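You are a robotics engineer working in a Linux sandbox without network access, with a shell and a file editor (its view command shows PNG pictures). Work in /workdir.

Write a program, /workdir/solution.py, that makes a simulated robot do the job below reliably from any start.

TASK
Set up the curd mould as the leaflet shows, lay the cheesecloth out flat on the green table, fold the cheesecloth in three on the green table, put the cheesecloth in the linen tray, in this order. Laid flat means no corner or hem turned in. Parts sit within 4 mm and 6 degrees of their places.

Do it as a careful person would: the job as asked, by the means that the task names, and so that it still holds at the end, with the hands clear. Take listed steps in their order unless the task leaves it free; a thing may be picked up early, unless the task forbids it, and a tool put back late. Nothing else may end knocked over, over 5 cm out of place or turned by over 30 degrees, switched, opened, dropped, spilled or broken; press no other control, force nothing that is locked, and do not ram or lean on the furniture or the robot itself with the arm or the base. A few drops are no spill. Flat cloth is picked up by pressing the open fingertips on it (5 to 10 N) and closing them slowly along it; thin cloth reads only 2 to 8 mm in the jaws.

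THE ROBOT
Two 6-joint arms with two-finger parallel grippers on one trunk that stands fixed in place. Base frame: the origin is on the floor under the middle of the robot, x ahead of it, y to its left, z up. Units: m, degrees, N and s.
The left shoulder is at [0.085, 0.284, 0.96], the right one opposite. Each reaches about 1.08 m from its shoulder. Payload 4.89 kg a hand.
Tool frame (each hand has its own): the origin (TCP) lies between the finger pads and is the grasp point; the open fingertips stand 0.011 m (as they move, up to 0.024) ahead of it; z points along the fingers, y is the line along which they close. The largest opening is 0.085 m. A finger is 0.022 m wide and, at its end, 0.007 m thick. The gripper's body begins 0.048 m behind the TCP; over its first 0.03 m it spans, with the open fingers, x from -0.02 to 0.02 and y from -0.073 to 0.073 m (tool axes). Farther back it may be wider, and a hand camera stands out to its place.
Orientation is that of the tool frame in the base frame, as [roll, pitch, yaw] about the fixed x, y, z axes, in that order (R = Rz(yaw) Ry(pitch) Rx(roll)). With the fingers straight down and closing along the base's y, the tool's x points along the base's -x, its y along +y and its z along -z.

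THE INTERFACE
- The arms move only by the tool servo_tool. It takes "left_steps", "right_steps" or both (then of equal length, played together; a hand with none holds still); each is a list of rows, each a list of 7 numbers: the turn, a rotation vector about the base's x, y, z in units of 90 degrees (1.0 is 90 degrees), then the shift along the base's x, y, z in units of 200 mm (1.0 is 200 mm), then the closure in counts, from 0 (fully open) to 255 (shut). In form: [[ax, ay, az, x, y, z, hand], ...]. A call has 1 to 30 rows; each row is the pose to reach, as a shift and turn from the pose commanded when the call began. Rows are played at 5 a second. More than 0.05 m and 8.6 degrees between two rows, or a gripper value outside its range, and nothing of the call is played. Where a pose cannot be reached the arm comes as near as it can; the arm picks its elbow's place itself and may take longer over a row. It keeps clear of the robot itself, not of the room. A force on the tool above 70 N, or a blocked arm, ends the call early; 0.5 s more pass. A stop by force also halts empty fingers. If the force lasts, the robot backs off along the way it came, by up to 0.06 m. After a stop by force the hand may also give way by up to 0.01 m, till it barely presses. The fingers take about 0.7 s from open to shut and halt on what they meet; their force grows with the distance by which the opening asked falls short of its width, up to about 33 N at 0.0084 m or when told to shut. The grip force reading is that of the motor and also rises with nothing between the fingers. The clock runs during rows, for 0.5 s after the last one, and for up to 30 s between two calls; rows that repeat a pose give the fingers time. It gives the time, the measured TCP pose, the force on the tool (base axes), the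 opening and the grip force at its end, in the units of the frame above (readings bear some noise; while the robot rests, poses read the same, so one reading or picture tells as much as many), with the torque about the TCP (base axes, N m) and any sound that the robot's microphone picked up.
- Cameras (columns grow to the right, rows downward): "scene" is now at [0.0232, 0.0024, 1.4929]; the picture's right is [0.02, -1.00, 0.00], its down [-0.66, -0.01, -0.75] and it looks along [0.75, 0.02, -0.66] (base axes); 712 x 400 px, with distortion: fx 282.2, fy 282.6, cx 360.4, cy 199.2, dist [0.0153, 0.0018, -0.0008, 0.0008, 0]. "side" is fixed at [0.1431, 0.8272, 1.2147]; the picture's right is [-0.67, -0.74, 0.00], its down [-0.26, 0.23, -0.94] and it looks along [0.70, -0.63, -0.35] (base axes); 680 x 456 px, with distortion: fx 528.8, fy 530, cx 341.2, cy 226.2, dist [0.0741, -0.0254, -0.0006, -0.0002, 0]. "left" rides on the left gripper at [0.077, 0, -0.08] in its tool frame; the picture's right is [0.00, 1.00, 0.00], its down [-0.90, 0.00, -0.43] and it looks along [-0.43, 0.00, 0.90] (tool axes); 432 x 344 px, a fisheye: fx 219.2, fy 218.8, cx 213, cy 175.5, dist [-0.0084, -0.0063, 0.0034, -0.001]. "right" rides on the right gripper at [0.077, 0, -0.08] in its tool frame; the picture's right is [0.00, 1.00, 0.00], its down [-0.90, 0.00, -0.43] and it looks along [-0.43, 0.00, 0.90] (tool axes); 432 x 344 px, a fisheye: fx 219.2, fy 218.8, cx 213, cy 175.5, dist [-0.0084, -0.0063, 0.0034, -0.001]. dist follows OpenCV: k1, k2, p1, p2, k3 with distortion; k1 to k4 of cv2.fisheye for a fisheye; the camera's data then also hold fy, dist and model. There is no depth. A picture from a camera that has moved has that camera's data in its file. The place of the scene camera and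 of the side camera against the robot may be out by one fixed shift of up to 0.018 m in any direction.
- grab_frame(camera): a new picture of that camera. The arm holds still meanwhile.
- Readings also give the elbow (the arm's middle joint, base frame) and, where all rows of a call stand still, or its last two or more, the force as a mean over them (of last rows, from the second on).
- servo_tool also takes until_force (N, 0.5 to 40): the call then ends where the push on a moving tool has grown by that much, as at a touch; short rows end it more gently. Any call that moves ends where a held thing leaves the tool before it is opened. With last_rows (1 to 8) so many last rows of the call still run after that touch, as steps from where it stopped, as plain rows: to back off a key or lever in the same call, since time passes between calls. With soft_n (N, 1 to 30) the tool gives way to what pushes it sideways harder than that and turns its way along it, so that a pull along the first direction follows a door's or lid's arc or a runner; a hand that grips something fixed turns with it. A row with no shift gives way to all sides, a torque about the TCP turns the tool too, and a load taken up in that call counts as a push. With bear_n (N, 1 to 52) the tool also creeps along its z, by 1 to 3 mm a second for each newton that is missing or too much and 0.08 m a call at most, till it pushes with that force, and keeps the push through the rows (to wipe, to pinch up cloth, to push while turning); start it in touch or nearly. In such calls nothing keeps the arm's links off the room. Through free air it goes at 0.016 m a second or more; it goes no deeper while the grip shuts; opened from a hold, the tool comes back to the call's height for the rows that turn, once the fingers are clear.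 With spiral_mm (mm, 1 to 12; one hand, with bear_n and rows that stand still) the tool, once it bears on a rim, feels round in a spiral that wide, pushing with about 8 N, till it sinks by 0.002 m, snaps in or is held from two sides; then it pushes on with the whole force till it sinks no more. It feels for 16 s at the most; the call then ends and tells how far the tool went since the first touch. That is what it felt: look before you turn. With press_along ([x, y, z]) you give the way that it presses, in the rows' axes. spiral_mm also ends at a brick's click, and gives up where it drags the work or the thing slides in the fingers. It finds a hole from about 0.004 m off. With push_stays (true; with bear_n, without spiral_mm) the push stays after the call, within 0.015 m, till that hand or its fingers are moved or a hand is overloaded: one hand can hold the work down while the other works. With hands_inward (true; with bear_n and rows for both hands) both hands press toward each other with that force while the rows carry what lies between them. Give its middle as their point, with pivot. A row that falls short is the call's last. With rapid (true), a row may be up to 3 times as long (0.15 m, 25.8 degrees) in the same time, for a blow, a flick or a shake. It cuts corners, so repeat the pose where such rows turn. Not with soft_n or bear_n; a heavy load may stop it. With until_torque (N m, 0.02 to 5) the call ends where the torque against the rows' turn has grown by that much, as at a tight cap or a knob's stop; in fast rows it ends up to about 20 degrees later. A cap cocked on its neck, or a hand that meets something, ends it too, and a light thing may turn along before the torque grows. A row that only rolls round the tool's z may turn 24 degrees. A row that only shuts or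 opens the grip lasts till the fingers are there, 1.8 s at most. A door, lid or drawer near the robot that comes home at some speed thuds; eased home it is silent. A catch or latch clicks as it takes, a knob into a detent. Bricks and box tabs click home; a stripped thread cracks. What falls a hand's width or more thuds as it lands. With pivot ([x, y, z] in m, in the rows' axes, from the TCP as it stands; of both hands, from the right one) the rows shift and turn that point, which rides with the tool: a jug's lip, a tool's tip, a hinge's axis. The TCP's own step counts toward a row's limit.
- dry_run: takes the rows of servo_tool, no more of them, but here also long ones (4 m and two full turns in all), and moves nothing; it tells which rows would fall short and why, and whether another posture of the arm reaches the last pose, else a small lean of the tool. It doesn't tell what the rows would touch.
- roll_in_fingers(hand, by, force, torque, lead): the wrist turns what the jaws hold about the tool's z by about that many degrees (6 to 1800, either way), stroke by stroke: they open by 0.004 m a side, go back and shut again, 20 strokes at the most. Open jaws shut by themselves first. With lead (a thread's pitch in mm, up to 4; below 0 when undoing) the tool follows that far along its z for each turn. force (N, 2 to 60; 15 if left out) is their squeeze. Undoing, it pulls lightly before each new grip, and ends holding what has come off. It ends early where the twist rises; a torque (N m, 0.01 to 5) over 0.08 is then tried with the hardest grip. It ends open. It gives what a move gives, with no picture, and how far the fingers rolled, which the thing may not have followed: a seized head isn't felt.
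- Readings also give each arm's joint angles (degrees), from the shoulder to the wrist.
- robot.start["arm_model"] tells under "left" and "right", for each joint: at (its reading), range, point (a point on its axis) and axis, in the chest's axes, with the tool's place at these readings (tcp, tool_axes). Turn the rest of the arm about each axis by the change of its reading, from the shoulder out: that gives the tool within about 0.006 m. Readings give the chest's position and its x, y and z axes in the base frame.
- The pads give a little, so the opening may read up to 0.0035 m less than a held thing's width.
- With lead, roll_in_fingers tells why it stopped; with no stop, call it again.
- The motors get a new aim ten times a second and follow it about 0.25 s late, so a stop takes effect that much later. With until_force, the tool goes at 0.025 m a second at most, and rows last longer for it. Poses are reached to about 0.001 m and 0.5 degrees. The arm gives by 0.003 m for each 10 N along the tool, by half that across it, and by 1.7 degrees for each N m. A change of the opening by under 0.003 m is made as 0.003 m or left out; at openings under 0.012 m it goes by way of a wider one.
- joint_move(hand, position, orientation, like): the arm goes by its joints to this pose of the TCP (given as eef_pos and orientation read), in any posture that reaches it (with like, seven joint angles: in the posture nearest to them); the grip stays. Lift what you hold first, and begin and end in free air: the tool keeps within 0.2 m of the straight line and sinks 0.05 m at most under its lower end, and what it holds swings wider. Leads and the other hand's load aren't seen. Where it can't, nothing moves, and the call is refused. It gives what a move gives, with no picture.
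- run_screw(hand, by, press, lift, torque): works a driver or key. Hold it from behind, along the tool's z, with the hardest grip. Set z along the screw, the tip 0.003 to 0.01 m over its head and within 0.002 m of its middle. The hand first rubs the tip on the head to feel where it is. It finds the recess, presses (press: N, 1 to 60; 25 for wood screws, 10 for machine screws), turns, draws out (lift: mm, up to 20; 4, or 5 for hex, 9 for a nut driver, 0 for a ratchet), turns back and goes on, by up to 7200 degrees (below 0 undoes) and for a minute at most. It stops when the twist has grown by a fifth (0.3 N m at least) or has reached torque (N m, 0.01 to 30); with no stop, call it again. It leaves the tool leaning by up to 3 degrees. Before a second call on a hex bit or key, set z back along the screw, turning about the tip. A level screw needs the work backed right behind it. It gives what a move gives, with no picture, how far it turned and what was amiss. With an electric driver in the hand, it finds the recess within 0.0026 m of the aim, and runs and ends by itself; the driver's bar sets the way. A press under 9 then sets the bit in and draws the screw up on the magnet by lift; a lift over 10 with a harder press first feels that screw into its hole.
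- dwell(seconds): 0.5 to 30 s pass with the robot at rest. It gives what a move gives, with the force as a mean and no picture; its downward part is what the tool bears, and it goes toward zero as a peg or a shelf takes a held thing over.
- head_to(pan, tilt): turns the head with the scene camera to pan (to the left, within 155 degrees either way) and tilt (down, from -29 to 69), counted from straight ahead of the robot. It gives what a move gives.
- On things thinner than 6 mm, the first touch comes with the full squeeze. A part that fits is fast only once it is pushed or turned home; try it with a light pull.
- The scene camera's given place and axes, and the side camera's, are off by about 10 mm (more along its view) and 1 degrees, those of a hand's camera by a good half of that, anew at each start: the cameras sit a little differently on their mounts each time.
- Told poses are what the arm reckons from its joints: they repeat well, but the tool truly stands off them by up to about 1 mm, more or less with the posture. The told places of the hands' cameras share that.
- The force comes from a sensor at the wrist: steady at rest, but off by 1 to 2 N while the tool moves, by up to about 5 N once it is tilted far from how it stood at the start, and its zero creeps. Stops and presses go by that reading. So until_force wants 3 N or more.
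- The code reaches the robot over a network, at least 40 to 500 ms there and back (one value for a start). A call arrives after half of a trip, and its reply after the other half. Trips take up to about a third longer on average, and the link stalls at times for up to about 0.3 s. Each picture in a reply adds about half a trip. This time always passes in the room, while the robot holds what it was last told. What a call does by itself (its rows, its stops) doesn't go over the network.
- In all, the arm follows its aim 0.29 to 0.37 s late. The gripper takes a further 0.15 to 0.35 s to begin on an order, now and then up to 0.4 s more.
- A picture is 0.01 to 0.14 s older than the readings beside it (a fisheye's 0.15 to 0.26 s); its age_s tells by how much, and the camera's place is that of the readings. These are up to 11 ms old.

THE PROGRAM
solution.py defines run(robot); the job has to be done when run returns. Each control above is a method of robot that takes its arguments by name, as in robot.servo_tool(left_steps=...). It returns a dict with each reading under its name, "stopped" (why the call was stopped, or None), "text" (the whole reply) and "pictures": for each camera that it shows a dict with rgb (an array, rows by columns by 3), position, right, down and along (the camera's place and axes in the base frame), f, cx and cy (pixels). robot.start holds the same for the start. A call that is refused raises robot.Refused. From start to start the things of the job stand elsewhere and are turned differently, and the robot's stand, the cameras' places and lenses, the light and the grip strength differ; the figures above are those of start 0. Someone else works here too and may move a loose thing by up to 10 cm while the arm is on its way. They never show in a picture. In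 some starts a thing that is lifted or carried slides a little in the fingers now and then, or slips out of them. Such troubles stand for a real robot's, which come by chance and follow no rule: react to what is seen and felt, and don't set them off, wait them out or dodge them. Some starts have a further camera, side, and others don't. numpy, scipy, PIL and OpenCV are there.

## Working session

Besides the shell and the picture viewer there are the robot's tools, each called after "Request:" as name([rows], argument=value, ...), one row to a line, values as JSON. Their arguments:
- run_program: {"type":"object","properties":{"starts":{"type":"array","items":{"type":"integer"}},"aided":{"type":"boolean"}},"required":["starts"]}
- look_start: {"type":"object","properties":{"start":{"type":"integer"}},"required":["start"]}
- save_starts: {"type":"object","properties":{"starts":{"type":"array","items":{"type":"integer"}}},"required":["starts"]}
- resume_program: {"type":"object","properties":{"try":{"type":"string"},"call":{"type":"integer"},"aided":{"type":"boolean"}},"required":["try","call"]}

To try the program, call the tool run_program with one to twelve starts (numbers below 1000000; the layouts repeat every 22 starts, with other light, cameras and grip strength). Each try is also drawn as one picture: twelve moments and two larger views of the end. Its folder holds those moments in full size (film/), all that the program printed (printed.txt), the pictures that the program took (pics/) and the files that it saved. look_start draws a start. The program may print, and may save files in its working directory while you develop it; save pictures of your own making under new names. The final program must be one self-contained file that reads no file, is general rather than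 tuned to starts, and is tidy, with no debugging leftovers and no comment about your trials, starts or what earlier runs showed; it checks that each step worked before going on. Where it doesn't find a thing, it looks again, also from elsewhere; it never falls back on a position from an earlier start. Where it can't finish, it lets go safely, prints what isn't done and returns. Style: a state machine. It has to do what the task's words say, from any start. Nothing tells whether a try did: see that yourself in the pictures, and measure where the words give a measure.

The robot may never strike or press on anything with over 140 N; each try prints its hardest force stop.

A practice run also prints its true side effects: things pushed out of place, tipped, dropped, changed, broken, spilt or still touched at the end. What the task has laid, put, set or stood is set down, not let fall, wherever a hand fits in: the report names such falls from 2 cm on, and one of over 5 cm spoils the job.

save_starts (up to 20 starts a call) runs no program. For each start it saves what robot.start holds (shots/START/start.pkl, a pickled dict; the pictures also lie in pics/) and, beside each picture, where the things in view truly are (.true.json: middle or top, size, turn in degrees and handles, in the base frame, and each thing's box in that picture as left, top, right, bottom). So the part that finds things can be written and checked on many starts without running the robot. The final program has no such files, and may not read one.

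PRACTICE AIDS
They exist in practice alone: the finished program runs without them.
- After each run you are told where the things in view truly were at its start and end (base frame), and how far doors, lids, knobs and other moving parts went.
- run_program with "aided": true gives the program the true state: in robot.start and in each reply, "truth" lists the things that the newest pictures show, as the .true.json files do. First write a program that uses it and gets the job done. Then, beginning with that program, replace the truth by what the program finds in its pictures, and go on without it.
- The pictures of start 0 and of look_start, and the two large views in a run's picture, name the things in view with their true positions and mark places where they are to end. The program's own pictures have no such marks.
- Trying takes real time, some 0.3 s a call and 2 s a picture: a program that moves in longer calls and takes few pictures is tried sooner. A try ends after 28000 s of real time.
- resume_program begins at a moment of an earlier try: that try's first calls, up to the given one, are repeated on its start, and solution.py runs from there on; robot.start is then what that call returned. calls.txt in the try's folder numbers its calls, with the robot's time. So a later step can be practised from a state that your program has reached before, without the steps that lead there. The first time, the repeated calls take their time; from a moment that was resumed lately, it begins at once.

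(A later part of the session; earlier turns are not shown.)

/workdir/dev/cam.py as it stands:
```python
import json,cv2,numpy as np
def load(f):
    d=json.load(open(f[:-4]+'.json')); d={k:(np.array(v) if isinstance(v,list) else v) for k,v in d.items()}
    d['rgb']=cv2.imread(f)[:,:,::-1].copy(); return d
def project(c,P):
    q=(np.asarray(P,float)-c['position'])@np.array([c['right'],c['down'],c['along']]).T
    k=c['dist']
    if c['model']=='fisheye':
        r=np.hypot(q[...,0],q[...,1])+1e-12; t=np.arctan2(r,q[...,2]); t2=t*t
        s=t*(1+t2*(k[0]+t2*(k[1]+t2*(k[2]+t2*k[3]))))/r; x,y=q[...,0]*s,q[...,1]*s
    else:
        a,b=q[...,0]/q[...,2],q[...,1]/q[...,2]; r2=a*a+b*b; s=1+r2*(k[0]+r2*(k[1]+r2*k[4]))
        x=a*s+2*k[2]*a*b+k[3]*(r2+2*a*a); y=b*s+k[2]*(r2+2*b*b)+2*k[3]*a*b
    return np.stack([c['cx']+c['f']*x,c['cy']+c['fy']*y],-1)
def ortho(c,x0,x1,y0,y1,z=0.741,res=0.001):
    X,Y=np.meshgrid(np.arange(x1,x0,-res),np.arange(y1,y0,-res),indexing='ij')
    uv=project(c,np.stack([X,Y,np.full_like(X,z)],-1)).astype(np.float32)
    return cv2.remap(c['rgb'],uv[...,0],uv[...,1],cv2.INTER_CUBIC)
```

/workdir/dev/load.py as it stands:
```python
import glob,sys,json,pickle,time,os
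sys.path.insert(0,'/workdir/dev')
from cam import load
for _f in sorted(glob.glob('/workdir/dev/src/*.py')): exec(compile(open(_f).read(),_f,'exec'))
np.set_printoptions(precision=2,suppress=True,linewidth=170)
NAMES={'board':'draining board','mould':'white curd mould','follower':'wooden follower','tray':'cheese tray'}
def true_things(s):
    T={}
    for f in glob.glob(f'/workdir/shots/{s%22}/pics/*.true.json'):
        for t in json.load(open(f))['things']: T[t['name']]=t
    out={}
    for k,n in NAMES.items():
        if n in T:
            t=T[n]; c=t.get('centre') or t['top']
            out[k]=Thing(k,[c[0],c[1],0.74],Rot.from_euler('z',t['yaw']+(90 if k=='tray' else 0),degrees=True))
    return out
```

```bash
cd /workdir; cat dev/src/f1_parts.py dev/src/h1_job.py
```

```text
# ---------------------------------------------------------------- setting up the mould

class Fitter:
    """Takes a part of the curd mould with the left hand and sets it into the part below it."""

    SEATS = {'mould': ('board', 0.018), 'follower': ('mould', 0.0375)}     # the part below, the seat's height in it
    SLACK = {'mould': 0.0045, 'follower': 0.011}                           # how far above its seat it may stop
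    WIDTHS = {'mould': (0.003, 0.012), 'follower': (0.017, 0.032)}         # what the jaws read when they hold it

    def __init__(self, room):
        self.room, self.arms = room, room.arms

    def holds(self, kind):
        low, high = self.WIDTHS[kind]
        return low < self.arms.width('left') < high

    def grips(self, thing):
        """Ways to take it, the best first: the mould by its wall, the follower by its knob."""
        for turn in (0, -30, 30, -60, 60, -90, 90, -120, 120, 180):
            if thing.kind == 'mould':
                out = heading(turn - 90)
                yield Pose(thing.placed([0, 0, 0.041]) + np.r_[0.041 * out, 0], wrap(turn, 180),
                           np.degrees(-thing.up[:2]) - 7.5 * out, 0.034)
            elif abs(turn) <= 90:
                yield Pose(thing.placed([0, 0, 0.018]), turn, np.degrees(-thing.up[:2]), 0.055)

    def take(self, thing):
        """Grip it and lift it a little. Returns whether it is in the hand."""
        grip = next((grip for grip in self.grips(thing) if self.room.allows('left', grip, [thing.kind])), None)
        if grip is None:
            raise Missing('a way to grip the ' + thing.kind)
        above = grip.shifted(z=0.04)
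        self.room.travel({'left': above.but(opening=OPEN)}, 0.13)
        again = self.room.refit(thing, self.arms.picture('left'))
        if again.seen < 0.4 or size(again.xy - thing.xy) > 0.005:
            return False
        self.arms.go({'left': above, 'rows': 2})
        if not self.arms.go({'left': grip, 'step': 0.005}, until_force=5):
            self.arms.go({'left': grip.but(opening=SHUT), 'rows': 3}, {'rows': 2})
            if self.holds(thing.kind):
                self.in_hand = grip, thing
                self.arms.go({'left': grip.but(opening=SHUT).shifted(z=0.012), 'step': 0.006})
                if self.holds(thing.kind):
                    return True
        self.release(grip.opening)
        return False

    def held(self):
        """Where the part in the hand is now."""
        (then, thing), now = self.in_hand, self.arms.pose('left')
        turn = now.turn * then.turn.inv()
        return Thing(thing.kind, now.tcp + turn.apply(thing.foot - then.tcp), turn * thing.turn)

    def pose_for(self, foot):
        """The hand's pose that holds the part upright with its foot there."""
        thing, now = self.held(), self.arms.pose('left')
        turn = Rot.from_rotvec(np.cross(thing.up, [0, 0, 1]))
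        return Pose.of(foot + turn.apply(now.tcp - thing.foot), turn * now.turn, SHUT, now.yaw)

    def carry(self, base):
        """Bring the part low over what lies on the way, till it hangs just over its base."""
        thing = self.held()
        solids = self.room.solids([thing.kind])[len(self.room.leaflet):]
        way = np.linspace(thing.xy, base.xy, max(2, int(size(base.xy - thing.xy) / 0.01)))
        heights = np.max([np.where(solid.beside(way) < 0.06, solid.top, self.room.level) for solid in solids], axis=0)
        heights = ndimage.maximum_filter1d(heights, 3) + 0.011
        legs = [{'left': self.pose_for(np.r_[way[i], z]), 'step': 0.025}
                for i in range(len(way) - 1) if i == 0 or heights[i] != heights[i + 1]
                for z in (heights[i], heights[i + 1])]
        self.arms.go(*legs, {'left': self.pose_for(np.r_[base.xy, heights[-1]]), 'step': 0.025})

    def set_into(self, kind):
        """With the part in the hand: line it up over its base by sight, lower it till it stands, and let go."""
        base_kind, seat = self.SEATS[kind]
        for _ in range(6):
            base = self.room.things[base_kind]
            self.carry(base)
            if not self.holds(kind):
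                break
            picture = self.arms.picture('left')
            if kind == 'mould' and (thing := self.room.refit(self.held(), picture, LOOSE)).seen > 0.65:
                self.in_hand = self.arms.pose('left'), thing
            again = self.room.refit(base, picture)
            if again.seen < 0.2 or size(again.xy - base.xy) > 0.005:
                break
            if size(self.held().xy - base.xy) > 0.004:
                continue
            over = self.pose_for(np.r_[base.xy, base.foot[2] + TOPS[base_kind] + 0.005])
            self.arms.go({'left': over})
            self.arms.go({'left': self.pose_for(base.foot + [0, 0, seat - 0.008]), 'step': 0.003}, until_force=4)
            if self.holds(kind) and self.held().foot[2] < base.foot[2] + seat + self.SLACK[kind]:
                self.room.things[kind] = self.held()
                self.release()
                return True
        self.put_down(kind)
        return False

    def put_down(self, kind):
        """Stand what the hand may still hold on the table, where it was taken from."""
        if self.holds(kind):
            home = self.room.things[kind]
            self.carry(home)
            self.arms.go({'left': self.pose_for(home.foot - [0, 0, 0.01]), 'step': 0.004}, until_force=4)
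        self.release()

    def release(self, opening=None):
        now = self.arms.pose('left')
        now = now.but(opening=opening or max(self.arms.width('left'), 0.008) + 0.022)
        self.arms.go({'left': now, 'rows': 3}, {'rows': 2}, {'left': now.shifted(z=0.06), 'step': 0.02})

    def look_at_seat(self):
        """Look at the board from above. Returns the picture, and the mould if it is on the board, else None."""
        board = self.room.things['board']
        for _ in range(3):
            self.room.travel({'left': self.room.hover('left', board.xy + [0.04, 0], 0.16)}, 0.13)
            picture = self.arms.picture('left')
            again = self.room.refit(board, picture)
            if again.seen > 0.3 and size(again.xy - board.xy) < 0.005:
                break
            board = self.room.find('board')
        else:
            raise Missing('the board')
        mould = self.room.refit(Thing('mould', again.foot + [0, 0, self.SEATS['mould'][1]]), picture)
        self.room.things['board'] = again
        if mould.seen < 0.55:
            return picture, None
        self.room.things['mould'] = mould
        return picture, mould

    def covered(self, picture, mould):
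        """Whether the follower lies within the mould: wood all round inside the rim, and the rim all white."""
        view = View(picture, self.room.mounts['left'])
        inside, rim = (view.not_table(view.sample(mould.placed(circle(*ring))[None])[0]) for ring in ((0.028, 0.05), (0.0445, 0.058)))
        return np.mean(inside > 0.55) > 0.9 and np.mean(rim < 0.55) > 0.9

# ---------------------------------------------------------------- the job

class Job:
    """The state machine. Each state is a method that returns the next state's name."""

    VISITS = {'survey': 3, 'check_mould': 16, 'check_cloth': 30, 'recover': 12}
    STEPS = ['the curd mould set up', 'the cheesecloth laid flat', 'the cheesecloth folded in three',
             'the cheesecloth in the tray']

    def __init__(self, robot):
        self.arms = Arms(robot)
        self.room = Room(self.arms)
        self.fitter, self.handler = Fitter(self.room), Handler(self.room)
        self.done = 0                    # how many of the steps hold
        self.cloth = self.plan = None
        self.areas = []

    def survey(self):
        self.room.feel_level()
        self.room.calibrate('tray')
        self.room.travel({'right': self.room.rest('right')})
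        self.room.measure_table(self.room.calibrate('board'))
        self.room.find('follower')
        return 'check_mould'

    def check_mould(self):
        picture, mould = self.fitter.look_at_seat()
        if mould is None or size(mould.xy - self.room.things['board'].xy) > 0.0035:
            self.plan = mould or self.room.find('mould')
            return 'fit_part'
        if not self.fitter.covered(picture, mould):
            self.plan = self.room.find('follower')
            return 'fit_part'
        self.done = 1
        return 'check_cloth'

    def fit_part(self):
        if self.fitter.take(self.plan):
            self.fitter.set_into(self.plan.kind)
        return 'check_mould'

    def check_cloth(self):
        self.cloth = self.room.look_at_cloth()
        if self.cloth.lies_flat():
            self.done = 2
            return 'fold'
        self.areas.append(self.cloth.area)
        stuck = len(self.areas) > 3 and max(self.areas[-3:]) < min(self.areas[-4] + 0.005, 0.8 * CLOTH ** 2)
        self.plan = None if stuck else self.handler.plan_spread(self.cloth)
        return 'spread' if self.plan else 'trail'

    def trail(self):
        self.areas.clear()
        pinches = self.handler.plan_trail(self.cloth)
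        hand, = pinches
        self.room.travel({OTHER[hand]: self.room.rest(OTHER[hand])})
        if self.handler.pinch(pinches):
            self.handler.trail(hand)
        else:
            self.handler.let_go([hand])
        return 'check_cloth'

    def spread(self):
        pinches, yaws, away = self.plan
        if len(self.handler.pinch(pinches)) < 2:
            self.handler.let_go(HANDS)
        elif not self.handler.spread(yaws, away):
            self.handler.drop_to_one(max(HANDS, key=lambda hand: (self.handler.holds(hand), pinches[hand].vertex.likeness)))
        return 'check_cloth'

    def fold(self):
        if not self.handler.fold(self.cloth):
            return 'check_cloth'
        self.cloth = self.room.look_at_cloth()
        if not self.cloth.lies_folded():
            return 'check_cloth'
        self.done = 3
        return 'finish'

    def recover(self):
        """After a stop, a slip or a vain search: set down what the hands hold and look at everything anew."""
        if self.done:
            self.handler.give_up()
        elif isinstance(self.plan, Thing):
            self.fitter.put_down(self.plan.kind)
        self.room.travel({hand: self.room.rest(hand) for hand in HANDS})
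        return 'check_mould' if self.room.edge else 'survey'

    def finish(self):
        self.room.travel({hand: self.room.rest(hand) for hand in HANDS})
        for step in self.STEPS[self.done:]:
            print('Not done:', step)

    def run(self, state='survey'):
        visits = collections.Counter()
        while state:
            visits[state] += 1
            if visits[state] > self.VISITS.get(state, 99):
                state = 'finish'
            try:
                state = getattr(self, state)()
            except (Blocked, Missing, self.arms.robot.Refused) as trouble:
                print(f'Trouble in {state}: {trouble}')
                state = None if state == 'finish' else 'recover'


def run(robot):
    Job(robot).run()
```

```bash
cd /workdir; cat dev/src/g1_handler.py; cat dev/x4.py; cat dev/x3.py; cat dev/looks.py
```

```text
# ---------------------------------------------------------------- handling the cloth

class Pinch:
    """A hand's pose on the cloth, the way from its outer to its inner finger, and the vertex that it takes."""

    def __init__(self, pose, inward, vertex=None):
        self.pose, self.inward, self.vertex = pose, inward, vertex


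class Handler:
    """Pinches the cloth up from the table and lays it down again."""

    OPENING, INSET = 0.062, 0.03

    def __init__(self, room):
        self.room, self.arms = room, room.arms
        self.random = np.random.default_rng(0)

    def holds(self, hand):
        return self.arms.openings[hand] < 0 and self.arms.width(hand) > 0.0007

    def pinches(self, hand, vertex):
        """The ways in which a hand can take a vertex: closing toward it, or askew where things are in the way."""
        for skew in (0, -40, 40):
            inward = heading(bearing(vertex.inward) + skew)
            middle = vertex.xy + self.INSET * unit(inward + 0.5 * vertex.inward)
            for yaw in sorted((wrap(bearing(inward) + turn) for turn in (-90, 90)), key=abs):
                pose = Pose([*middle, self.room.level], yaw, opening=self.OPENING)
                ends = [reaching(hand, pose.shifted(shift * inward), level=True) for shift in (0, self.OPENING / 2)]
                if None not in ends and (middle - self.OPENING / 2 * inward)[0] > self.room.edge:
                    pose = pose.but(lean=max((end.lean for end in ends), key=size))
                    if self.room.allows(hand, pose):
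                        yield Pinch(pose, inward, vertex)

    def pinch(self, pinches, keep_inner=True):
        """Press the open fingertips on the cloth and close them slowly. Returns the hands that hold cloth."""
        poses = {hand: pinch.pose for hand, pinch in pinches.items()}
        self.room.travel({hand: pose.shifted(z=0.07) for hand, pose in poses.items()})
        self.arms.go({**{hand: pose.shifted(z=0.012) for hand, pose in poses.items()}, 'step': 0.02})
        for _ in range(3):
            self.arms.stay(poses, 5, **PRESS)
            if all(self.arms.force(hand)[2] > 3.5 for hand in poses):
                break
        shifts = {hand: pinch.inward * pinch.pose.opening / 2 * keep_inner for hand, pinch in pinches.items()}
        self.arms.go({**{hand: self.arms.pose(hand).shifted(shifts[hand]).but(opening=SHUT) for hand in poses}, 'rows': 8},
                     {'rows': 2}, **PRESS)
        self.arms.go({**{hand: self.arms.pose(hand).shifted(z=0.025) for hand in poses}, 'step': 0.008})
        return [hand for hand in poses if self.holds(hand)]

    def let_go(self, hands, outward=None):
        """Open the fingers, moving them outward meanwhile so that the inner one stays, and rise."""
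        opened = {}
        for hand in hands:
            now = self.arms.pose(hand)
            wide = now.shifted(0.025 * outward[hand] if outward else (0, 0)).but(opening=0.055)
            opened[hand] = self.room.toward(hand, now.but(opening=0.018), wide)
        self.arms.go({**opened, 'rows': 4}, {'rows': 2}, {**{hand: pose.shifted(z=0.09) for hand, pose in opened.items()}, 'step': 0.03})

    # -- one hand

    def plan_trail(self, cloth):
        """The vertex to hang the cloth by: a corner if one shows, else a point that juts out far."""
        def merit(vertex):
            return vertex.likeness + size(vertex.xy - cloth.middle) - 3 * vertex.height + self.random.uniform(0, 0.1)

        spare = [Vertex(cloth.middle + 0.03 * heading(way), [-heading(way)] * 2, 0.0) for way in (180, 135, 225, 90)]
        for vertex in sorted(cloth.vertices, key=merit, reverse=True) + spare:
            for hand in sorted(HANDS, key=lambda hand: size(vertex.xy - shoulder(hand)[:2])):
                for pinch in self.pinches(hand, vertex):
                    return {hand: pinch}
        raise Missing('a way to reach the cheesecloth')

    def trail(self, hand):
        """Let the cloth hang out from one hand, and lay it down the lane from far to near."""
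        room, now = self.room, self.arms.pose(hand)
        middle, side = np.mean(room.lane()), SIDE[hand]
        yaw = float(np.clip(now.yaw, -90, 90))
        high = room.level + 0.46
        near = Pose([room.edge + 0.05, middle - 0.05 * side, room.level + 0.01], yaw, opening=SHUT)
        far = next(pose for ahead in np.arange(0.44, 0.1, -0.02)
                   if (pose := reaching(hand, Pose([room.edge + ahead, middle + 0.06 * side, high], yaw, opening=SHUT))))
        near = reaching(hand, near)
        self.arms.go({hand: reaching(hand, now.but(lean=(0, 0)).at_height(room.level + 0.3)) or now.at_height(room.level + 0.3)},
                     {hand: far}, {'rows': 3})
        way = [reaching(hand, far.toward(near, share).but(lean=(0, 0))) for share in np.linspace(0, 1, 7)[1:]]
        self.arms.go(*({hand: pose, 'step': 0.03} for pose in way))
        self.let_go([hand], {hand: np.array([-0.5, 0])})

    # -- two hands

    def laying(self, hand, x, half_span, height, yaw):
        tip = [self.room.edge + x, np.mean(self.room.lane()) + SIDE[hand] * half_span, self.room.level + height]
        return reaching(hand, Pose(tip, yaw, opening=SHUT))

    LAYS = {True: [(-0.04, 0.38), (-0.04, 0.14), (0.02, 0.036), (0.16, 0.03), (0.3, 0.02), (0.32, 0.008)],
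            False: [(0.4, 0.35), (0.31, 0.27), (0.22, 0.19), (0.13, 0.1), (0.07, 0.03), (0.045, 0.008)]}

    def plan_pair(self, vertices):
        """How both hands take these vertices and lay the cloth so that the corners needn't be twisted.
        Returns the pinches, the yaws for laying, and whether it is drawn away from the robot; or None."""
        turn = wrap(90 - bearing(vertices['left'].xy - vertices['right'].xy))
        if abs(turn) > 115:
            return None
        turned = {hand: bearing(vertex.inward) + turn for hand, vertex in vertices.items()}
        away = sum(heading(way)[0] for way in turned.values()) < 0.3
        options = {}
        for hand, vertex in vertices.items():
            natural = -SIDE[hand] * (135 if away else 45)
            twist = turn + wrap(natural - turned[hand])
            options[hand] = [(pinch, pinch.pose.yaw + twist) for pinch in self.pinches(hand, vertex) if all(
                self.room.allows(hand, self.laying(hand, x, 0.14, height, pinch.pose.yaw + twist))
                for x, height in self.LAYS[away])]
        for (left, left_yaw), (right, right_yaw) in itertools.product(options['left'], options['right']):
            plan = {'left': left, 'right': right}, {'left': left_yaw, 'right': right_yaw}, away
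            shut = {hand: pinch.pose.shifted(0.03 * pinch.inward).but(opening=SHUT) for hand, pinch in plan[0].items()}
            coming = [{hand: self.arms.pose(hand).toward(pinch.pose, share).at_height(self.room.level + 0.14)
                       for hand, pinch in plan[0].items()} for share in (0.6, 0.8, 1)]
            if min(map(gap_between, coming + self.lifting(shut, plan[1]))) > 0.012:
                return plan
        return None

    def lifting(self, poses, yaws):
        """The way from where both hands hold the cloth to where it hangs between them over the lane."""
        left, right = poses['left'].tip, poses['right'].tip
        start = np.r_[(left + right) / 2, bearing(left - right), size(left - right) / 2]
        end = np.r_[self.room.edge + 0.17, np.mean(self.room.lane()), self.room.level + 0.38, 90, min(start[4], 0.12)]
        end[3] = start[3] + wrap(end[3] - start[3])
        way = []
        for rise, share in ((0, 0), (0.3, 0), (0.5, 0.15), (0.7, 0.35), (0.9, 0.6), (1, 0.8), (1, 1)):
            x, y, z, angle, half = start + (end - start) * [share, share, rise, share, share]
            upright = {hand: Pose([*([x, y] + SIDE[hand] * half * heading(angle)), z],
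                                  pose.yaw + (yaws[hand] - pose.yaw) * share, opening=SHUT) for hand, pose in poses.items()}
            way.append({hand: reaching(hand, pose) or pose for hand, pose in upright.items()} if rise else poses)
        return way

    def plan_spread(self, cloth):
        """The pair of vertices most likely to be the two ends of a hem, and its plan; or None."""
        ranked = []
        if cloth.area > 0.5 * CLOTH ** 2 and cloth.area > 0.72 * cloth.sides.prod():
            corners = cloth.corners()
            for ends in zip(corners, corners[1:] + corners[:1]):
                left, right = sorted(ends, key=lambda corner: -corner.xy[1])
                ranked.append((1 + size(left.xy - right.xy) + 0.1 * (left.likeness + right.likeness)
                               + self.random.uniform(0, 0.03), left, right))
        for left, right in itertools.permutations(cloth.vertices, 2):
            span = size(left.xy - right.xy)
            if 0.14 < span < CLOTH + 0.012 and max(left.likeness, right.likeness) > 0.25:
                line = unit(right.xy - left.xy)
                facing = max(arm @ line for arm in left.arms) + max(-arm @ line for arm in right.arms)
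                merit = (left.likeness + 0.1) * (right.likeness + 0.1) * (0.2 + span) * (2.2 + facing)
                outward = left_of(line) @ (left.inward + right.inward) < 0.3
                ranked.append((merit * (1.0 if outward else 0.7) * self.random.uniform(0.85, 1), left, right))
        for _, left, right in sorted(ranked, key=lambda entry: -entry[0])[:12]:
            plan = self.plan_pair({'left': left, 'right': right})
            if plan:
                return plan
        return None

    def spread(self, yaws, away):
        """Lift the cloth with both hands, draw it taut and lay it along the lane. Returns whether it was laid."""
        self.arms.go(*self.lifting({hand: self.arms.pose(hand) for hand in HANDS}, yaws)[1:], {'rows': 2})
        if not all(map(self.holds, HANDS)):
            return False
        apart = {hand: self.laying(hand, 0.17, 0.165, 0.38, yaws[hand]) for hand in HANDS}
        if not self.arms.go({**apart, 'step': 0.004}, until_force=3) or not all(map(self.holds, HANDS)):
            return False
        half = min((self.arms.pose('left').tip - self.arms.pose('right').tip)[1], np.ptp(self.room.lane()) - 0.06) / 2 - 0.002
        legs = [{hand: self.laying(hand, x, half, height, yaws[hand]) for hand in HANDS} for x, height in self.LAYS[away]]
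        self.arms.go(*legs[:2], *({**leg, 'step': 0.03} for leg in legs[2:-1]), {**legs[-1], 'step': 0.01})
        self.unpinch(away)
        return True

    def unpinch(self, away):
        self.let_go(HANDS, {hand: heading(SIDE[hand] * (45 if away else 135)) for hand in HANDS})

    def give_up(self):
        """Lay down whatever cloth the hands still hold."""
        holding = [hand for hand in HANDS if self.holds(hand)]
        if holding:
            self.drop_to_one(holding[0])

    def drop_to_one(self, keep):
        """Go on with one hand: the other lets go, and the cloth is trailed down."""
        other = OTHER[keep]
        now = self.arms.pose(other).but(opening=OPEN)
        self.arms.go({other: now, 'rows': 3}, {other: now.shifted(z=0.06)})
        self.room.travel({other: self.room.rest(other)})
        self.trail(keep)

    # -- folding

    def fold(self, cloth):
        """Pinch a ridge along the third line and carry it over to the hem on the tray's side."""
        corners = np.array(sorted((corner.xy for corner in cloth.corners()), key=lambda xy: xy[0]))
        ends = [pair[np.argsort(-pair[:, 1])] for pair in (corners[:2], corners[2:])]
        along = unit(ends[1].mean(axis=0) - ends[0].mean(axis=0))
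        ways = [unit(pair[1] - pair[0]) for pair in ends]
        spots = [pair[1] - way * CLOTH * 2 / 3 + along * inset for pair, way, inset in zip(ends, ways, (0.02, -0.02))]
        plans = []
        for hands in (HANDS, HANDS[::-1]):
            arcs = {hand: [reaching(hand, Pose([*(spot + way * 0.075 * (1 - np.cos(a)) + along * slack * (a > 0)),
                                                self.room.level + (0.065 * np.sin(a) + 0.004 + 0.012 * a / np.pi) * (a > 0)],
                                               bearing(way) + 90, opening=SHUT), level=a == 0)
                           for a in np.linspace(0, np.pi, 13)]
                    for hand, spot, way, slack in zip(hands, spots, ways, (0.002, -0.002))}
            if all(pose is not None for arc in arcs.values() for pose in arc):
                plans.append((max(size(pose.lean) for arc in arcs.values() for pose in arc), arcs))
        if not plans:
            return False
        arcs = min(plans, key=lambda plan: plan[0])[1]
        held = self.pinch({hand: Pinch(arc[0].but(opening=0.067), ways[0]) for hand, arc in arcs.items()}, keep_inner=False)
        if len(held) == 2:
            self.arms.go(*({hand: arc[i] for hand, arc in arcs.items()} for i in range(2, 13)))
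        self.let_go(HANDS)
        return len(held) == 2
Handler.LAYS[False] = [(0.43, 0.34), (0.41, 0.25), (0.35, 0.19), (0.22, 0.11), (0.06, 0.04), (-0.005, 0.02), (-0.012, 0.004)]
def pair(job, far):
    cs = sorted(job.cloth.corners(), key=lambda c: c.xy[0]); cs = cs[2:] if far else cs[:2]
    return dict(zip(HANDS, sorted(cs, key=lambda c: -c.xy[1])))
def drag(job, far, shift, inset=0.045, n=3):
    room, arms = job.room, job.arms
    P = {h: reaching(h, Pose([*(c.xy + inset * 1.414 * c.inward), room.level], 0, opening=0.04), level=True) for h, c in pair(job, far).items()}
    room.travel({h: p.shifted(z=0.05) for h, p in P.items()})
    arms.go({h: p.shifted(z=0.006) for h, p in P.items()})
    opt = dict(bear_n=n, press_along=[0, 0, -1]); arms.stay(HANDS, 5, **opt)
    arms.go({**{h: arms.pose(h).shifted(shift) for h in HANDS}, 'step': 0.012}, **opt)
    arms.go({h: arms.pose(h).shifted(z=0.06) for h in HANDS})
def main(job):
    job.done = 1; H = job.handler
    job.cloth = job.room.look_at_cloth()
    pinches, yaws, away = H.plan_pair(pair(job, False))
    H.pinch(pinches); H.spread(yaws, away)
    job.cloth = job.room.look_at_cloth()
    far = np.mean([c.xy[0] for c in pair(job, True).values()])
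    drag(job, True, [job.room.edge + 0.35 - far, 0])
    job.cloth = job.room.look_at_cloth()
Cloth.lies_flat = lambda s: False
_PS = {'hem30': (0.03, 0.013, 0), 'hem42': (0.042, 0.013, 0), 'diag': None, 'small': (0.006, 0.014, 4)}
def trial(job, away, P, R):
    room, arms, H = job.room, job.arms, job.handler
    cs = sorted(job.cloth.corners(), key=lambda c: c.xy[0]); cs = cs[2:] if away else cs[:2]
    cs = dict(zip(HANDS, sorted(cs, key=lambda c: -c.xy[1])))
    pinches, yaws, outs, sweep = {}, {}, {}, {}
    turn = wrap(90 - bearing(cs['left'].xy - cs['right'].xy))
    for h, c in cs.items():
        along = unit(cs[OTHER[h]].xy - c.xy); across = left_of(along) * np.sign(left_of(along) @ c.inward)
        if P == 'diag': inward, mid, tilt, sweep[h] = unit(along + across), c.xy + 0.03 * unit(along + across), 0, 0.06
        else: a, b, tilt = _PS[P]; inward, mid, sweep[h] = along, c.xy + a * along + b * across, a + 0.03
        pose = Pose([*mid, room.level], wrap(bearing(inward) + 90, 180), inward * tilt, 0.062)
        pose = pose.but(lean=max((reaching(h, pose.shifted(k * inward), level=True) or reaching(h, pose)).lean.tolist() for k in (0.031,)))
        for k in range(12):
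            if room_for(pose, room.solids(), room.level) > 0.001: break
            pose = pose.shifted(0.002 * inward); sweep[h] += 0.002
        pinches[h] = Pinch(pose, inward, c); yaws[h] = pose.yaw + turn; outs[h] = -heading(bearing(inward) + turn)
    def unpinch(away):
        if R == 'plain': return H.let_go(HANDS, outs)
        if R == 'squeegee':
            low = {h: arms.pose(h).at_height(room.level + 0.004).but(opening=0.012) for h in HANDS}
            arms.go({**low, 'rows': 3}, {'rows': 3}, {**{h: room.toward(h, low[h], low[h].shifted(sweep[h] * outs[h])) for h in HANDS}, 'step': 0.008})
        else:
            arms.go({h: arms.pose(h).at_height(room.level + 0.002) for h in HANDS})
            opt = dict(bear_n=3, press_along=[0, 0, -1]); arms.stay(HANDS, 4, **opt)
            now = {h: arms.pose(h) for h in HANDS}
            if R == 'iron':
                low = {h: now[h].but(opening=0.012) for h in HANDS}
                arms.go({**low, 'rows': 3}, {'rows': 3}, {**{h: room.toward(h, low[h], low[h].shifted(sweep[h] * outs[h])) for h in HANDS}, 'step': 0.008}, **opt)
            else:
                arms.go({**{h: room.toward(h, now[h].but(opening=0.012), now[h].shifted(0.033 * outs[h]).but(opening=0.066)) for h in HANDS}, 'rows': 8}, {'rows': 3}, **opt)
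        arms.go({**{h: arms.pose(h).shifted(z=0.09) for h in HANDS}, 'step': 0.03})
    H.unpinch = unpinch
    ok = len(H.pinch(pinches)) == 2
    if not ok: H.let_go(HANDS)
    elif not H.spread(yaws, away): H.give_up(); ok = False
    del H.unpinch
    return ok
def main(job):
    rng = np.random.default_rng(START); state = 'survey'; away = True; n = 0
    while time.time() - _T0 < 2300 and state != 'finish':
        try:
            if state in ('spread', 'trail') and job.cloth.area > 0.8 * CLOTH ** 2:
                P, R = rng.choice(list(_PS)), rng.choice(['plain', 'squeegee', 'iron', 'press'])
                away = not [x for x in _SUM if x in 'EN'][-1] == 'E'
                k = len(_LOOKS); ok = trial(job, away, P, R)
                note('TRIAL', k, P, R, 'E' if away else 'N', ok); state = 'check_cloth'; _SUM.pop(-2 if ok else -1)
            else: state = getattr(job, state)()
        except (Blocked, Missing) as e:
            note('TROUBLE', state, e); _SUM.append('!' + str(e)[:40]); state = 'recover'; n += 1
            if n > 5: break
    job.finish()
"""looks.py RUN:idx,idx ... [size] [per]  -> v/a.png"""
exec(open('/workdir/dev/load.py').read())
_h=open('/workdir/dev/hooks.py').read(); exec(_h[_h.index('def _unplain'):_h.index("_wrap(Room, 'look_at_cloth'")])
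def get(run,k):
    L=_unplain(pickle.load(open(f'/workdir/runs/{run}/looks.pkl','rb'))[k])
    room=Room.__new__(Room); vars(room).update(L['room'])
    return L,room
def nlooks(run): return len(pickle.load(open(f'/workdir/runs/{run}/looks.pkl','rb')))
def views(run,L,room): return [View(load(f'/workdir/runs/{run}/pics/{p}'),room.mounts[p[4:-4]]) for p in L['pics']]
def cloth_of(run,k):
    L,room=get(run,k); middle=np.mean(room.lane())
    chart=Chart(room.edge-0.03,room.edge+0.55,middle-0.36,middle+0.36,room.level+0.001,0.00125)
    S=[]
    for v in views(run,L,room):
        room.view=lambda h,v=v:v; S.append(room.sight(None,chart))
    return L,room,Cloth(S)
def top(run,L,room,c,half,px):
    ch=Chart(c[0]-half,c[0]+half,c[1]-half,c[1]+half,room.level+0.001,2*half/px); best=np.full(ch.xy.shape[:2],-1e9); im=np.zeros(best.shape+(3,))
    for v in views(run,L,room):
        col,seen=v.sample(ch.points); r=ch.points-v.place; q=np.where(seen,-size(r)**2/-r[...,2],-1e9); m=q>best; im[m]=col[m]; best[m]=q[m]
    return ch,np.clip(im,0,255).astype(np.uint8)[::-1,::-1,::-1].copy()
def tile(run,k,px=400,half=0.22,marks=True):
    L,room=get(run,k); t=L['truth']; c=np.array(t['centre'][:2]); ch,im=top(run,L,room,c,half,px); im=cv2.resize(im,(px,px))
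    P=lambda xy:(int(round((c[1]+half-xy[1])/ch.step-1)),int(round((c[0]+half-xy[0])/ch.step-1)))
    for i,q in enumerate(t['own_corners']):
        cv2.circle(im,P(q),3,(0,0,255),1); cv2.putText(im,'%d:%d'%(i,round(1000*q[2]-740)),P(q),0,0.35,(0,0,255))
    for h,xy,inw,ok in L.get('pinch',[]):
        cv2.line(im,P(np.array(xy)-0.031*np.array(inw)),P(np.array(xy)+0.031*np.array(inw)),(0,200,255) if ok else (0,0,0),1)
    cv2.putText(im,'%s:%d %d%% z%d'%(run[4:].replace('start',''),k,100*t['lies_open'],1000*t['top_z']-740),(3,14),0,0.45,(0,255,255))
    return im
def montage(T,per):
    T=T+[np.zeros_like(T[0])]*(-len(T)%per); cv2.imwrite('/workdir/v/a.png',np.vstack([np.hstack(T[i:i+per]) for i in range(0,len(T),per)]))
if __name__=='__main__':
    n=[int(a) for a in sys.argv[1:] if a.isdigit()]+[400,4][len([a for a in sys.argv[1:] if a.isdigit()]):]
    T=[]
    for a in sys.argv[1:]:
        if ':' in a:
            r,ks=a.split(':'); T+=[tile(r,int(k),n[0]) for k in (ks.split(',') if ks else range(nlooks(r)))]
    montage(T,n[1])
```

View /workdir/start0/pics/000_scene.png

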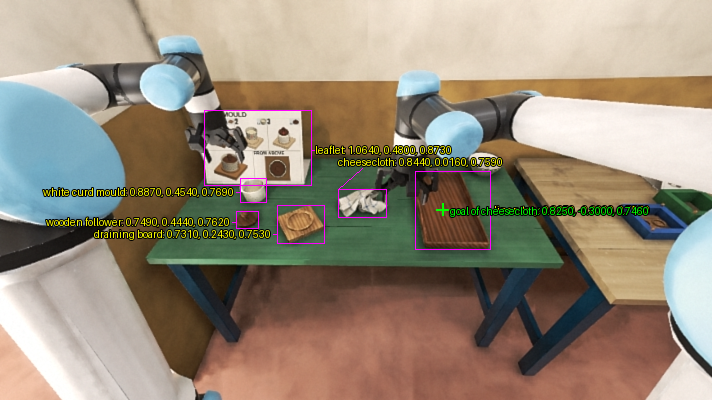

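```bash
cd /workdir; cat shots/0/pics/000_scene.true.json | head -120; ls runs | tail -30; cat dev/load.py; cat dev/x1.py; ls runs/024_start12; cat dev/e1[0-6].py | grep -n -i "tray" | head -40
```

```text
{"time_s": 0.0, "things": [{"name": "draining board", "centre": [0.731, 0.243, 0.753], "size": [0.132, 0.132, 0.026], "yaw": 31.0, "tilt": 0, "foot_top_z": [0.74, 0.766], "box": [277, 205, 324, 243]}, {"name": "white curd mould", "centre": [0.887, 0.454, 0.769], "size": [0.094, 0.094, 0.058], "yaw": -78.0, "tilt": 0, "foot_top_z": [0.74, 0.798], "box": [240, 178, 266, 202]}, {"name": "wooden follower", "centre": [0.749, 0.444, 0.762], "size": [0.077, 0.077, 0.045], "yaw": -129.0, "tilt": 0, "foot_top_z": [0.74, 0.785], "box": [236, 211, 258, 228]}, {"name": "cheesecloth", "centre": [0.844, 0.016, 0.759], "corners": [[0.856, 0.113, 0.741], [0.769, 0.075, 0.743], [0.82, -0.076, 0.75], [0.902, -0.023, 0.748]], "top_z": 0.798, "own_corners": [[0.807, -0.012, 0.741], [0.858, -0.083, 0.742], [0.817, 0.095, 0.758], [0.823, 0.095, 0.741]], "lies_open": 0.19, "box": [338, 189, 386, 217]}, {"name": "green table", "top": [0.875, 0.05, 0.74], "size": [1.34, 0.59], "yaw": -90.0}, {"name": "cheese tray", "top": [0.825, -0.3, 0.746], "size": [0.194, 0.384], "yaw": -90.0}, {"name": "linen tray", "centre": [0.825, -0.3, 0.755], "size": [0.21, 0.4, 0.03], "yaw": -90.0, "tilt": 0, "foot_top_z": [0.74, 0.77], "box": [415, 171, 490, 249]}, {"name": "leaflet", "centre": [1.064, 0.48, 0.873], "size": [0.42, 0.193, 0.265], "yaw": -90.0, "tilt": 0, "foot_top_z": [0.74, 1.005], "box": [204, 110, 311, 185]}]}022_start2
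023_start0
023_start1
023_start10
023_start11
023_start2
023_start3
023_start4
023_start5
023_start6
023_start7
023_start8
023_start9
024_start12
024_start13
024_start14
024_start15
024_start16
024_start17
024_start18
024_start19
024_start22
024_start29
024_start31
024_start33
025_start17
026_start17
027_start14
028_start22
029_start18
import glob,sys,json,pickle,time,os
sys.path.insert(0,'/workdir/dev')
from cam import load
for _f in sorted(glob.glob('/workdir/dev/src/*.py')): exec(compile(open(_f).read(),_f,'exec'))
np.set_printoptions(precision=2,suppress=True,linewidth=170)
NAMES={'board':'draining board','mould':'white curd mould','follower':'wooden follower','tray':'cheese tray'}
def true_things(s):
    T={}
    for f in glob.glob(f'/workdir/shots/{s%22}/pics/*.true.json'):
        for t in json.load(open(f))['things']: T[t['name']]=t
    out={}
    for k,n in NAMES.items():
        if n in T:
            t=T[n]; c=t.get('centre') or t['top']
            out[k]=Thing(k,[c[0],c[1],0.74],Rot.from_euler('z',t['yaw']+(90 if k=='tray' else 0),degrees=True))
    return out
Job.VISITS['check_cloth']=8
calls.txt
film
film.png
log.txt
looks.pkl
pics
printed.txt
solution.py
```

```bash
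cd /workdir; cat dev/t_flat.py; tail -22 runs/027_start14/log.txt | cut -c1-330; tail -3 runs/027_start14/calls.txt | cut -c1-200; tail -3 runs/028_start22/calls.txt | cut -c1-200;  tail -3 runs/029_start18/calls.txt | cut -c1-200; grep -n "LOOK" runs/02[789]*/log.txt | cut -c1-160; grep -n -B1 "LOOK" runs/02[789]*/log.txt | grep '#' | cut -c1-100
```

```text
exec(open('/workdir/dev/looks.py').read().split("if __name__")[0])
out=[]
for d in sorted(glob.glob('runs/02[34789]_start*')):
    run=d[5:]
    for k,L in enumerate(pickle.load(open(d+'/looks.pkl','rb'))):
        if L['truth']['lies_open']<0.95: continue
        L,room,c=cloth_of(run,k); cs=c.corners(); P=np.array([q.xy for q in cs]); T=np.array(L['truth']['own_corners'])
        ang=[360*np.mean(c.chart.read(c.mask,q.xy+0.035*heading(np.arange(0,360,3)))) for q in cs]
        tc=[np.argmin(size(T[:,:2]-p)) for p in P]
        out.append((L['truth']['lies_open'],'%s:%d %.2f a%.2f side %.3f diag %.3f ang %s off %s z %s'%(run.replace('start',''),k,L['truth']['lies_open'],c.area/CLOTH**2,size(P-np.roll(P,1,0)).min(),size(P-np.roll(P,2,0)).min(),np.int32(ang),np.int32(1000*size(T[tc,:2]-P)),np.int32(1000*T[tc,2]-740))))
for _,o in sorted(out): print(o)
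#103 t=178 r=398 n10 bear_n L [0.7361, 0.1294, 0.7655] F[-1.5, 0.1, 6.9] w0.0019 g36 R [0.6948, -0.1203, 0.7647] F[-1.5, -1.8, 7.3] w0.0019 g9 
#104 t=180 r=403 n4  L [0.7367, 0.1292, 0.7871] F[-0.2, 0.0, -0.3] w0.0019 g36 R [0.695, -0.1201, 0.786] F[-0.1, 0.1, -0.5] w0.0019 g9 
   PINCH ['left', 'right'] left [0.706 0.136] yaw 78 lean 0 c3(0.68,0.15 h0 a88 l0.87) right [ 0.671 -0.14 ] yaw -50 lean 0 c0(0.65,-0.16 h0 a89 l0.66)
#105 t=183 r=418 n13  L [0.7468, 0.0799, 1.1432] F[-0.1, 0.5, -0.4] w0.0019 g36 R [0.7473, -0.161, 1.1431] F[-0.1, 0.3, -0.3] w0.0019 g9 
#106 t=185 r=425 n12 until_force L [0.7469, 0.0926, 1.1432] F[0.1, -1.2, 0.0] w0.0019 g36 R [0.747, -0.1728, 1.1431] F[0.0, 0.9, -0.4] w0.0019 g10 stopped in row 6 (left hand): the force on the tool changed by as much as was asked; the commanded pose now lies on the row's line, as far along as the tool got
#107 t=192 r=454 n29  L [0.565, 0.0899, 0.7671] F[-0.1, -0.4, 0.0] w0.0019 g36 R [0.5651, -0.1707, 0.7677] F[0.0, 0.0, -0.1] w0.0019 g9 
#108 t=194 r=460 n9  L [0.5471, 0.1077, 0.8575] F[-0.1, 0.1, -0.2] w0.0549 g0 R [0.5466, -0.1888, 0.8577] F[-0.5, 0.2, -0.6] w0.0542 g0 
   SPREAD True False {'left': np.float64(84.99999999999997), 'right': np.float64(-44.99999999999997)}
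#109 t=198 r=468 n15  L [0.8852, 0.0701, 0.9328] F[0.5, 0.3, 0.2] w0.0831 g0 R [0.8871, -0.1506, 0.9329] F[-0.4, 0.0, -0.3] w0.0853 g0 
#112 t=201 r=475 n7  L [0.7077, 0.0689, 0.9332] F[0.4, 0.2, -0.1] w0.0831 g0 R [0.7073, -0.1513, 0.9336] F[0.3, -0.1, 0.0] w0.0853 g0 
#115 t=204 r=481 n6  L [0.7762, 0.0698, 1.0539] F[-0.1, -0.2, -0.2] w0.0831 g0 R [0.7764, -0.1505, 1.0529] F[-0.1, 0.1, -0.5] w0.0853 g0 
   LOOK 1 137_left.png area 0.76 [0.316 0.245] flat False (0.81, 0.747, [[0.569, -0.195, 0.683], [0.817, -0.205, 0.741], [0.817, 0.104, 0.744], [0.571, 0.102, 0.686]]) c3(0.58,0.11 h6 a90 l0.85) c2(0.82,0.11 h0 a93 l0.84) c1(0.82,-0.20 h0 a89 l0.79) c0(0.58,-0.20 h8 a81 l0.57)
#118 t=206 r=489 n8  L [0.7697, 0.0589, 0.8136] F[0.2, -0.3, 0.2] w0.0391 g0 R [0.7699, -0.1579, 0.8139] F[0.4, 0.1, -0.1] w0.0397 g0 
#119 t=208 r=492 n2  L [0.77, 0.0595, 0.7689] F[0.2, -0.3, 0.5] w0.0391 g0 R [0.7698, -0.1588, 0.7691] F[0.1, 0.1, 0.3] w0.0397 g0 
#120 t=210 r=499 n5 bear_n L [0.77, 0.0596, 0.7642] F[0.2, -0.1, 0.7] w0.0391 g0 R [0.7697, -0.1587, 0.7636] F[-0.3, -0.1, 0.8] w0.0397 g0 
#121 t=212 r=512 n10 bear_n L [0.8816, 0.0591, 0.764] F[-1.2, -0.2, 2.4] w0.0391 g0 R [0.8813, -0.1595, 0.7631] F[-2.0, 0.6, 4.6] w0.0397 g1 
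#122 t=214 r=516 n2  L [0.8819, 0.0593, 0.8223] F[-0.1, -0.3, -0.2] w0.0391 g0 R [0.8814, -0.1594, 0.8214] F[-0.6, 0.3, -0.5] w0.0397 g0 
#123 t=216 r=520 n4  L [0.8863, 0.0702, 0.9332] F[-0.1, 0.1, 0.2] w0.0849 g0 R [0.887, -0.1498, 0.9338] F[-0.2, 0.0, -0.6] w0.0853 g0 
#126 t=218 r=528 n7  L [0.7067, 0.0693, 0.9338] F[0.2, 0.0, 0.0] w0.0849 g0 R [0.7075, -0.1512, 0.933] F[-0.1, 0.1, -0.1] w0.0853 g0 
#129 t=221 r=536 n6  L [0.7771, 0.0696, 1.0535] F[-0.2, -0.3, 0.1] w0.0849 g0 R [0.7761, -0.1509, 1.0533] F[-0.5, 0.5, -0.9] w0.0853 g0 
   LOOK 2 152_left.png area 0.98 [0.315 0.319] flat True (1.0, 0.746, [[0.616, -0.199, 0.741], [0.927, -0.206, 0.741], [0.929, 0.1, 0.743], [0.618, 0.105, 0.741]]) c1(0.93,-0.20 h0 a87 l0.75) c2(0.93,0.10 h0 a96 l0.74) c3(0.62,0.10 h0 a89 l0.59) c0(0.62,-0.20 h0 a103 l0.46)
SUM 87 [c3+ c0+] N 76 98
129 221.1 s servo_tool
130 221.2 s grab_frame
131 221.5 s grab_frame
130 217.7 s servo_tool
131 217.8 s grab_frame
132 218.1 s grab_frame
150 252.0 s servo_tool
151 252.1 s grab_frame
152 252.4 s grab_frame
runs/027_start14/log.txt:4:   LOOK 0 114_left.png area 0.87 [0.315 0.293] flat False (0.87, 0.777, [[0.647, -0.159, 0.758], [0.892, -0.168, 0.741], [0.894, 0.09
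runs/027_start14/log.txt:20:   LOOK 1 137_left.png area 0.76 [0.316 0.245] flat False (0.81, 0.747, [[0.569, -0.195, 0.683], [0.817, -0.205, 0.741], [0.817, 0.1
runs/027_start14/log.txt:29:   LOOK 2 152_left.png area 0.98 [0.315 0.319] flat True (1.0, 0.746, [[0.616, -0.199, 0.741], [0.927, -0.206, 0.741], [0.929, 0.1, 
runs/028_start22/log.txt:4:   LOOK 0 114_left.png area 0.86 [0.311 0.313] flat False (0.89, 0.773, [[0.671, -0.149, 0.741], [0.929, -0.147, 0.741], [0.989, 0.14
runs/028_start22/log.txt:21:   LOOK 1 137_left.png area 0.79 [0.316 0.263] flat False (0.86, 0.754, [[0.574, -0.16, 0.686], [0.824, -0.174, 0.754], [0.839, 0.13
runs/028_start22/log.txt:30:   LOOK 2 153_left.png area 0.99 [0.323 0.322] flat True (1.0, 0.755, [[0.615, -0.19, 0.744], [0.923, -0.172, 0.755], [0.902, 0.138,
runs/029_start18/log.txt:4:   LOOK 0 139_left.png area 0.90 [0.311 0.313] flat False (0.9, 0.766, [[0.657, 0.074, 0.741], [0.915, -0.017, 0.741], [0.907, -0.249
runs/029_start18/log.txt:20:   LOOK 1 161_left.png area 0.80 [0.257 0.316] flat False (0.85, 0.751, [[0.569, 0.028, 0.699], [0.832, 0.029, 0.741], [0.83, -0.275
runs/029_start18/log.txt:29:   LOOK 2 176_left.png area 1.00 [0.323 0.317] flat False (1.0, 0.753, [[0.614, 0.027, 0.744], [0.926, 0.033, 0.741], [0.93, -0.274,
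runs/027_start14/log.txt-3-#96 t=165 r=361 n6  L [0.7765, 0.069, 1.0536] F[-0.1, -0.1, -0.1] w0.0828
runs/027_start14/log.txt-19-#115 t=204 r=481 n6  L [0.7762, 0.0698, 1.0539] F[-0.1, -0.2, -0.2] w0.0
runs/027_start14/log.txt-28-#129 t=221 r=536 n6  L [0.7771, 0.0696, 1.0535] F[-0.2, -0.3, 0.1] w0.08
runs/028_start22/log.txt-3-#96 t=164 r=471 n6  L [0.7797, 0.091, 1.0543] F[-0.3, 0.1, 0.8] w0.0853 g
runs/028_start22/log.txt-20-#116 t=200 r=622 n6  L [0.7795, 0.0907, 1.0541] F[-0.2, 0.1, 0.1] w0.084
runs/028_start22/log.txt-29-#130 t=218 r=669 n6  L [0.7794, 0.0904, 1.0542] F[0.0, -0.4, 0.9] w0.085
runs/029_start18/log.txt-3-#117 t=199 r=517 n6  L [0.7795, -0.0074, 1.0538] F[0.5, -0.1, 0.1] w0.083
runs/029_start18/log.txt-19-#136 t=235 r=651 n6  L [0.7799, -0.0074, 1.0534] F[0.5, 0.1, -0.2] w0.08
runs/029_start18/log.txt-28-#150 t=252 r=707 n6  L [0.7806, -0.0071, 1.0535] F[0.3, 0.3, 0.2] w0.085
```

```bash
cd /workdir; python dev/looks.py 027_start14:0,1,2 028_start22:2 029_start18:2 024_start12:1 380 3; grep -h "table" runs/02[34]*/log.txt | cut -c1-200
```

```text
   table 0.5800000000000002 0.7242248241554401 (np.float64(-0.1931822345937136), np.float64(0.1528733321147988)) [array([0.964, 0.268])]
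   table 0.5800000000000002 0.5725324408547472 (np.float64(-0.34257980364729235), np.float64(0.06096434883912201)) [array([0.937, 0.06 ])]
   table 0.5800000000000002 0.673568864621644 (np.float64(-0.2448055297255242), np.float64(0.11175153821988609)) [array([0.967, 0.215])]
   table 0.5770000000000002 0.7234266889497 (np.float64(-0.1938978900390439), np.float64(0.23592682716374744)) [array([0.949, 0.144])]
   table 0.5800000000000002 0.6222401364374266 (np.float64(-0.2934949009780148), np.float64(0.11791667749558714)) [array([0.967, 0.163])]
   table 0.5800000000000002 0.6223758287025172 (np.float64(-0.2916700605379323), np.float64(0.0955504546704779)) [array([0.946, 0.145])]
   table 0.5800000000000002 0.7225091439025713 (np.float64(-0.1899185715610912), np.float64(0.23076426156518243)) [array([0.97 , 0.267])]
   table 0.5800000000000002 0.6716117582609291 (np.float64(-0.24551203855771145), np.float64(0.20852413891798055)) [array([0.943, 0.195])]
   table 0.5800000000000002 0.6707080095056205 (np.float64(-0.24545169772722691), np.float64(0.1582719745364995)) [array([0.967, 0.215])]
   table 0.5770000000000002 0.6739396641824895 (np.float64(-0.24386199483327667), np.float64(0.12007277996015914)) [array([0.967, 0.215])]
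   table 0.5800000000000002 0.8706329402626285 (np.float64(-0.04354870130723017), np.float64(0.3100485487907504)) [array([0.964, 0.421])]
   table 0.5800000000000002 0.5734210935389734 (np.float64(-0.3453512265133152), np.float64(0.07022720674898118)) [array([0.949, 0.075])]
   table 0.5800000000000002 0.576049952426466 (np.float64(-0.3425936205310635), np.float64(0.1147695950558776)) [array([0.967, 0.108])]
   table 0.5800000000000002 0.5717999107577871 (np.float64(-0.3454671795664157), np.float64(0.05705871782381691)) [array([0.931, 0.104])]
   table 0.5770000000000002 0.6726503232041551 (np.float64(-0.24313696367276166), np.float64(0.1618015153261616)) [array([0.967, 0.217])]
   table 0.5800000000000002 0.6209712293128967 (np.float64(-0.2947962878231107), np.float64(0.09872570877105202)) [array([0.946, 0.123])]
   table 0.5800000000000002 0.774233846181416 (np.float64(-0.1448131104686331), np.float64(0.2690949180793535)) [array([0.967, 0.318])]
   table 0.5800000000000002 0.5726970330993416 (np.float64(-0.3427012300976674), np.float64(0.06929765108917205)) [array([0.946, 0.06 ])]
   table 0.5800000000000002 0.6229400509108146 (np.float64(-0.2953045766059004), np.float64(0.05963690155946261)) [array([0.94 , 0.143])]
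   table 0.5800000000000002 0.5705597897027659 (np.float64(-0.3442578546604602), np.float64(0.08783323076850236)) [array([0.955, 0.13 ])]
   table 0.5800000000000002 0.7250572651214461 (np.float64(-0.192099929664656), np.float64(0.15276549500497544)) [array([0.967, 0.269])]
   table 0.5800000000000002 0.6713780516914656 (np.float64(-0.24548605209259275), np.float64(0.11960248183822986)) [array([0.97 , 0.215])]
   table 0.5800000000000002 0.5726742725399958 (np.float64(-0.3444624786993302), np.float64(0.0702220998704524)) [array([0.949, 0.078])]
   table 0.5800000000000002 0.7193169397102008 (np.float64(-0.19233828943385478), np.float64(0.2331704298249367)) [array([0.952, 0.137])]
```

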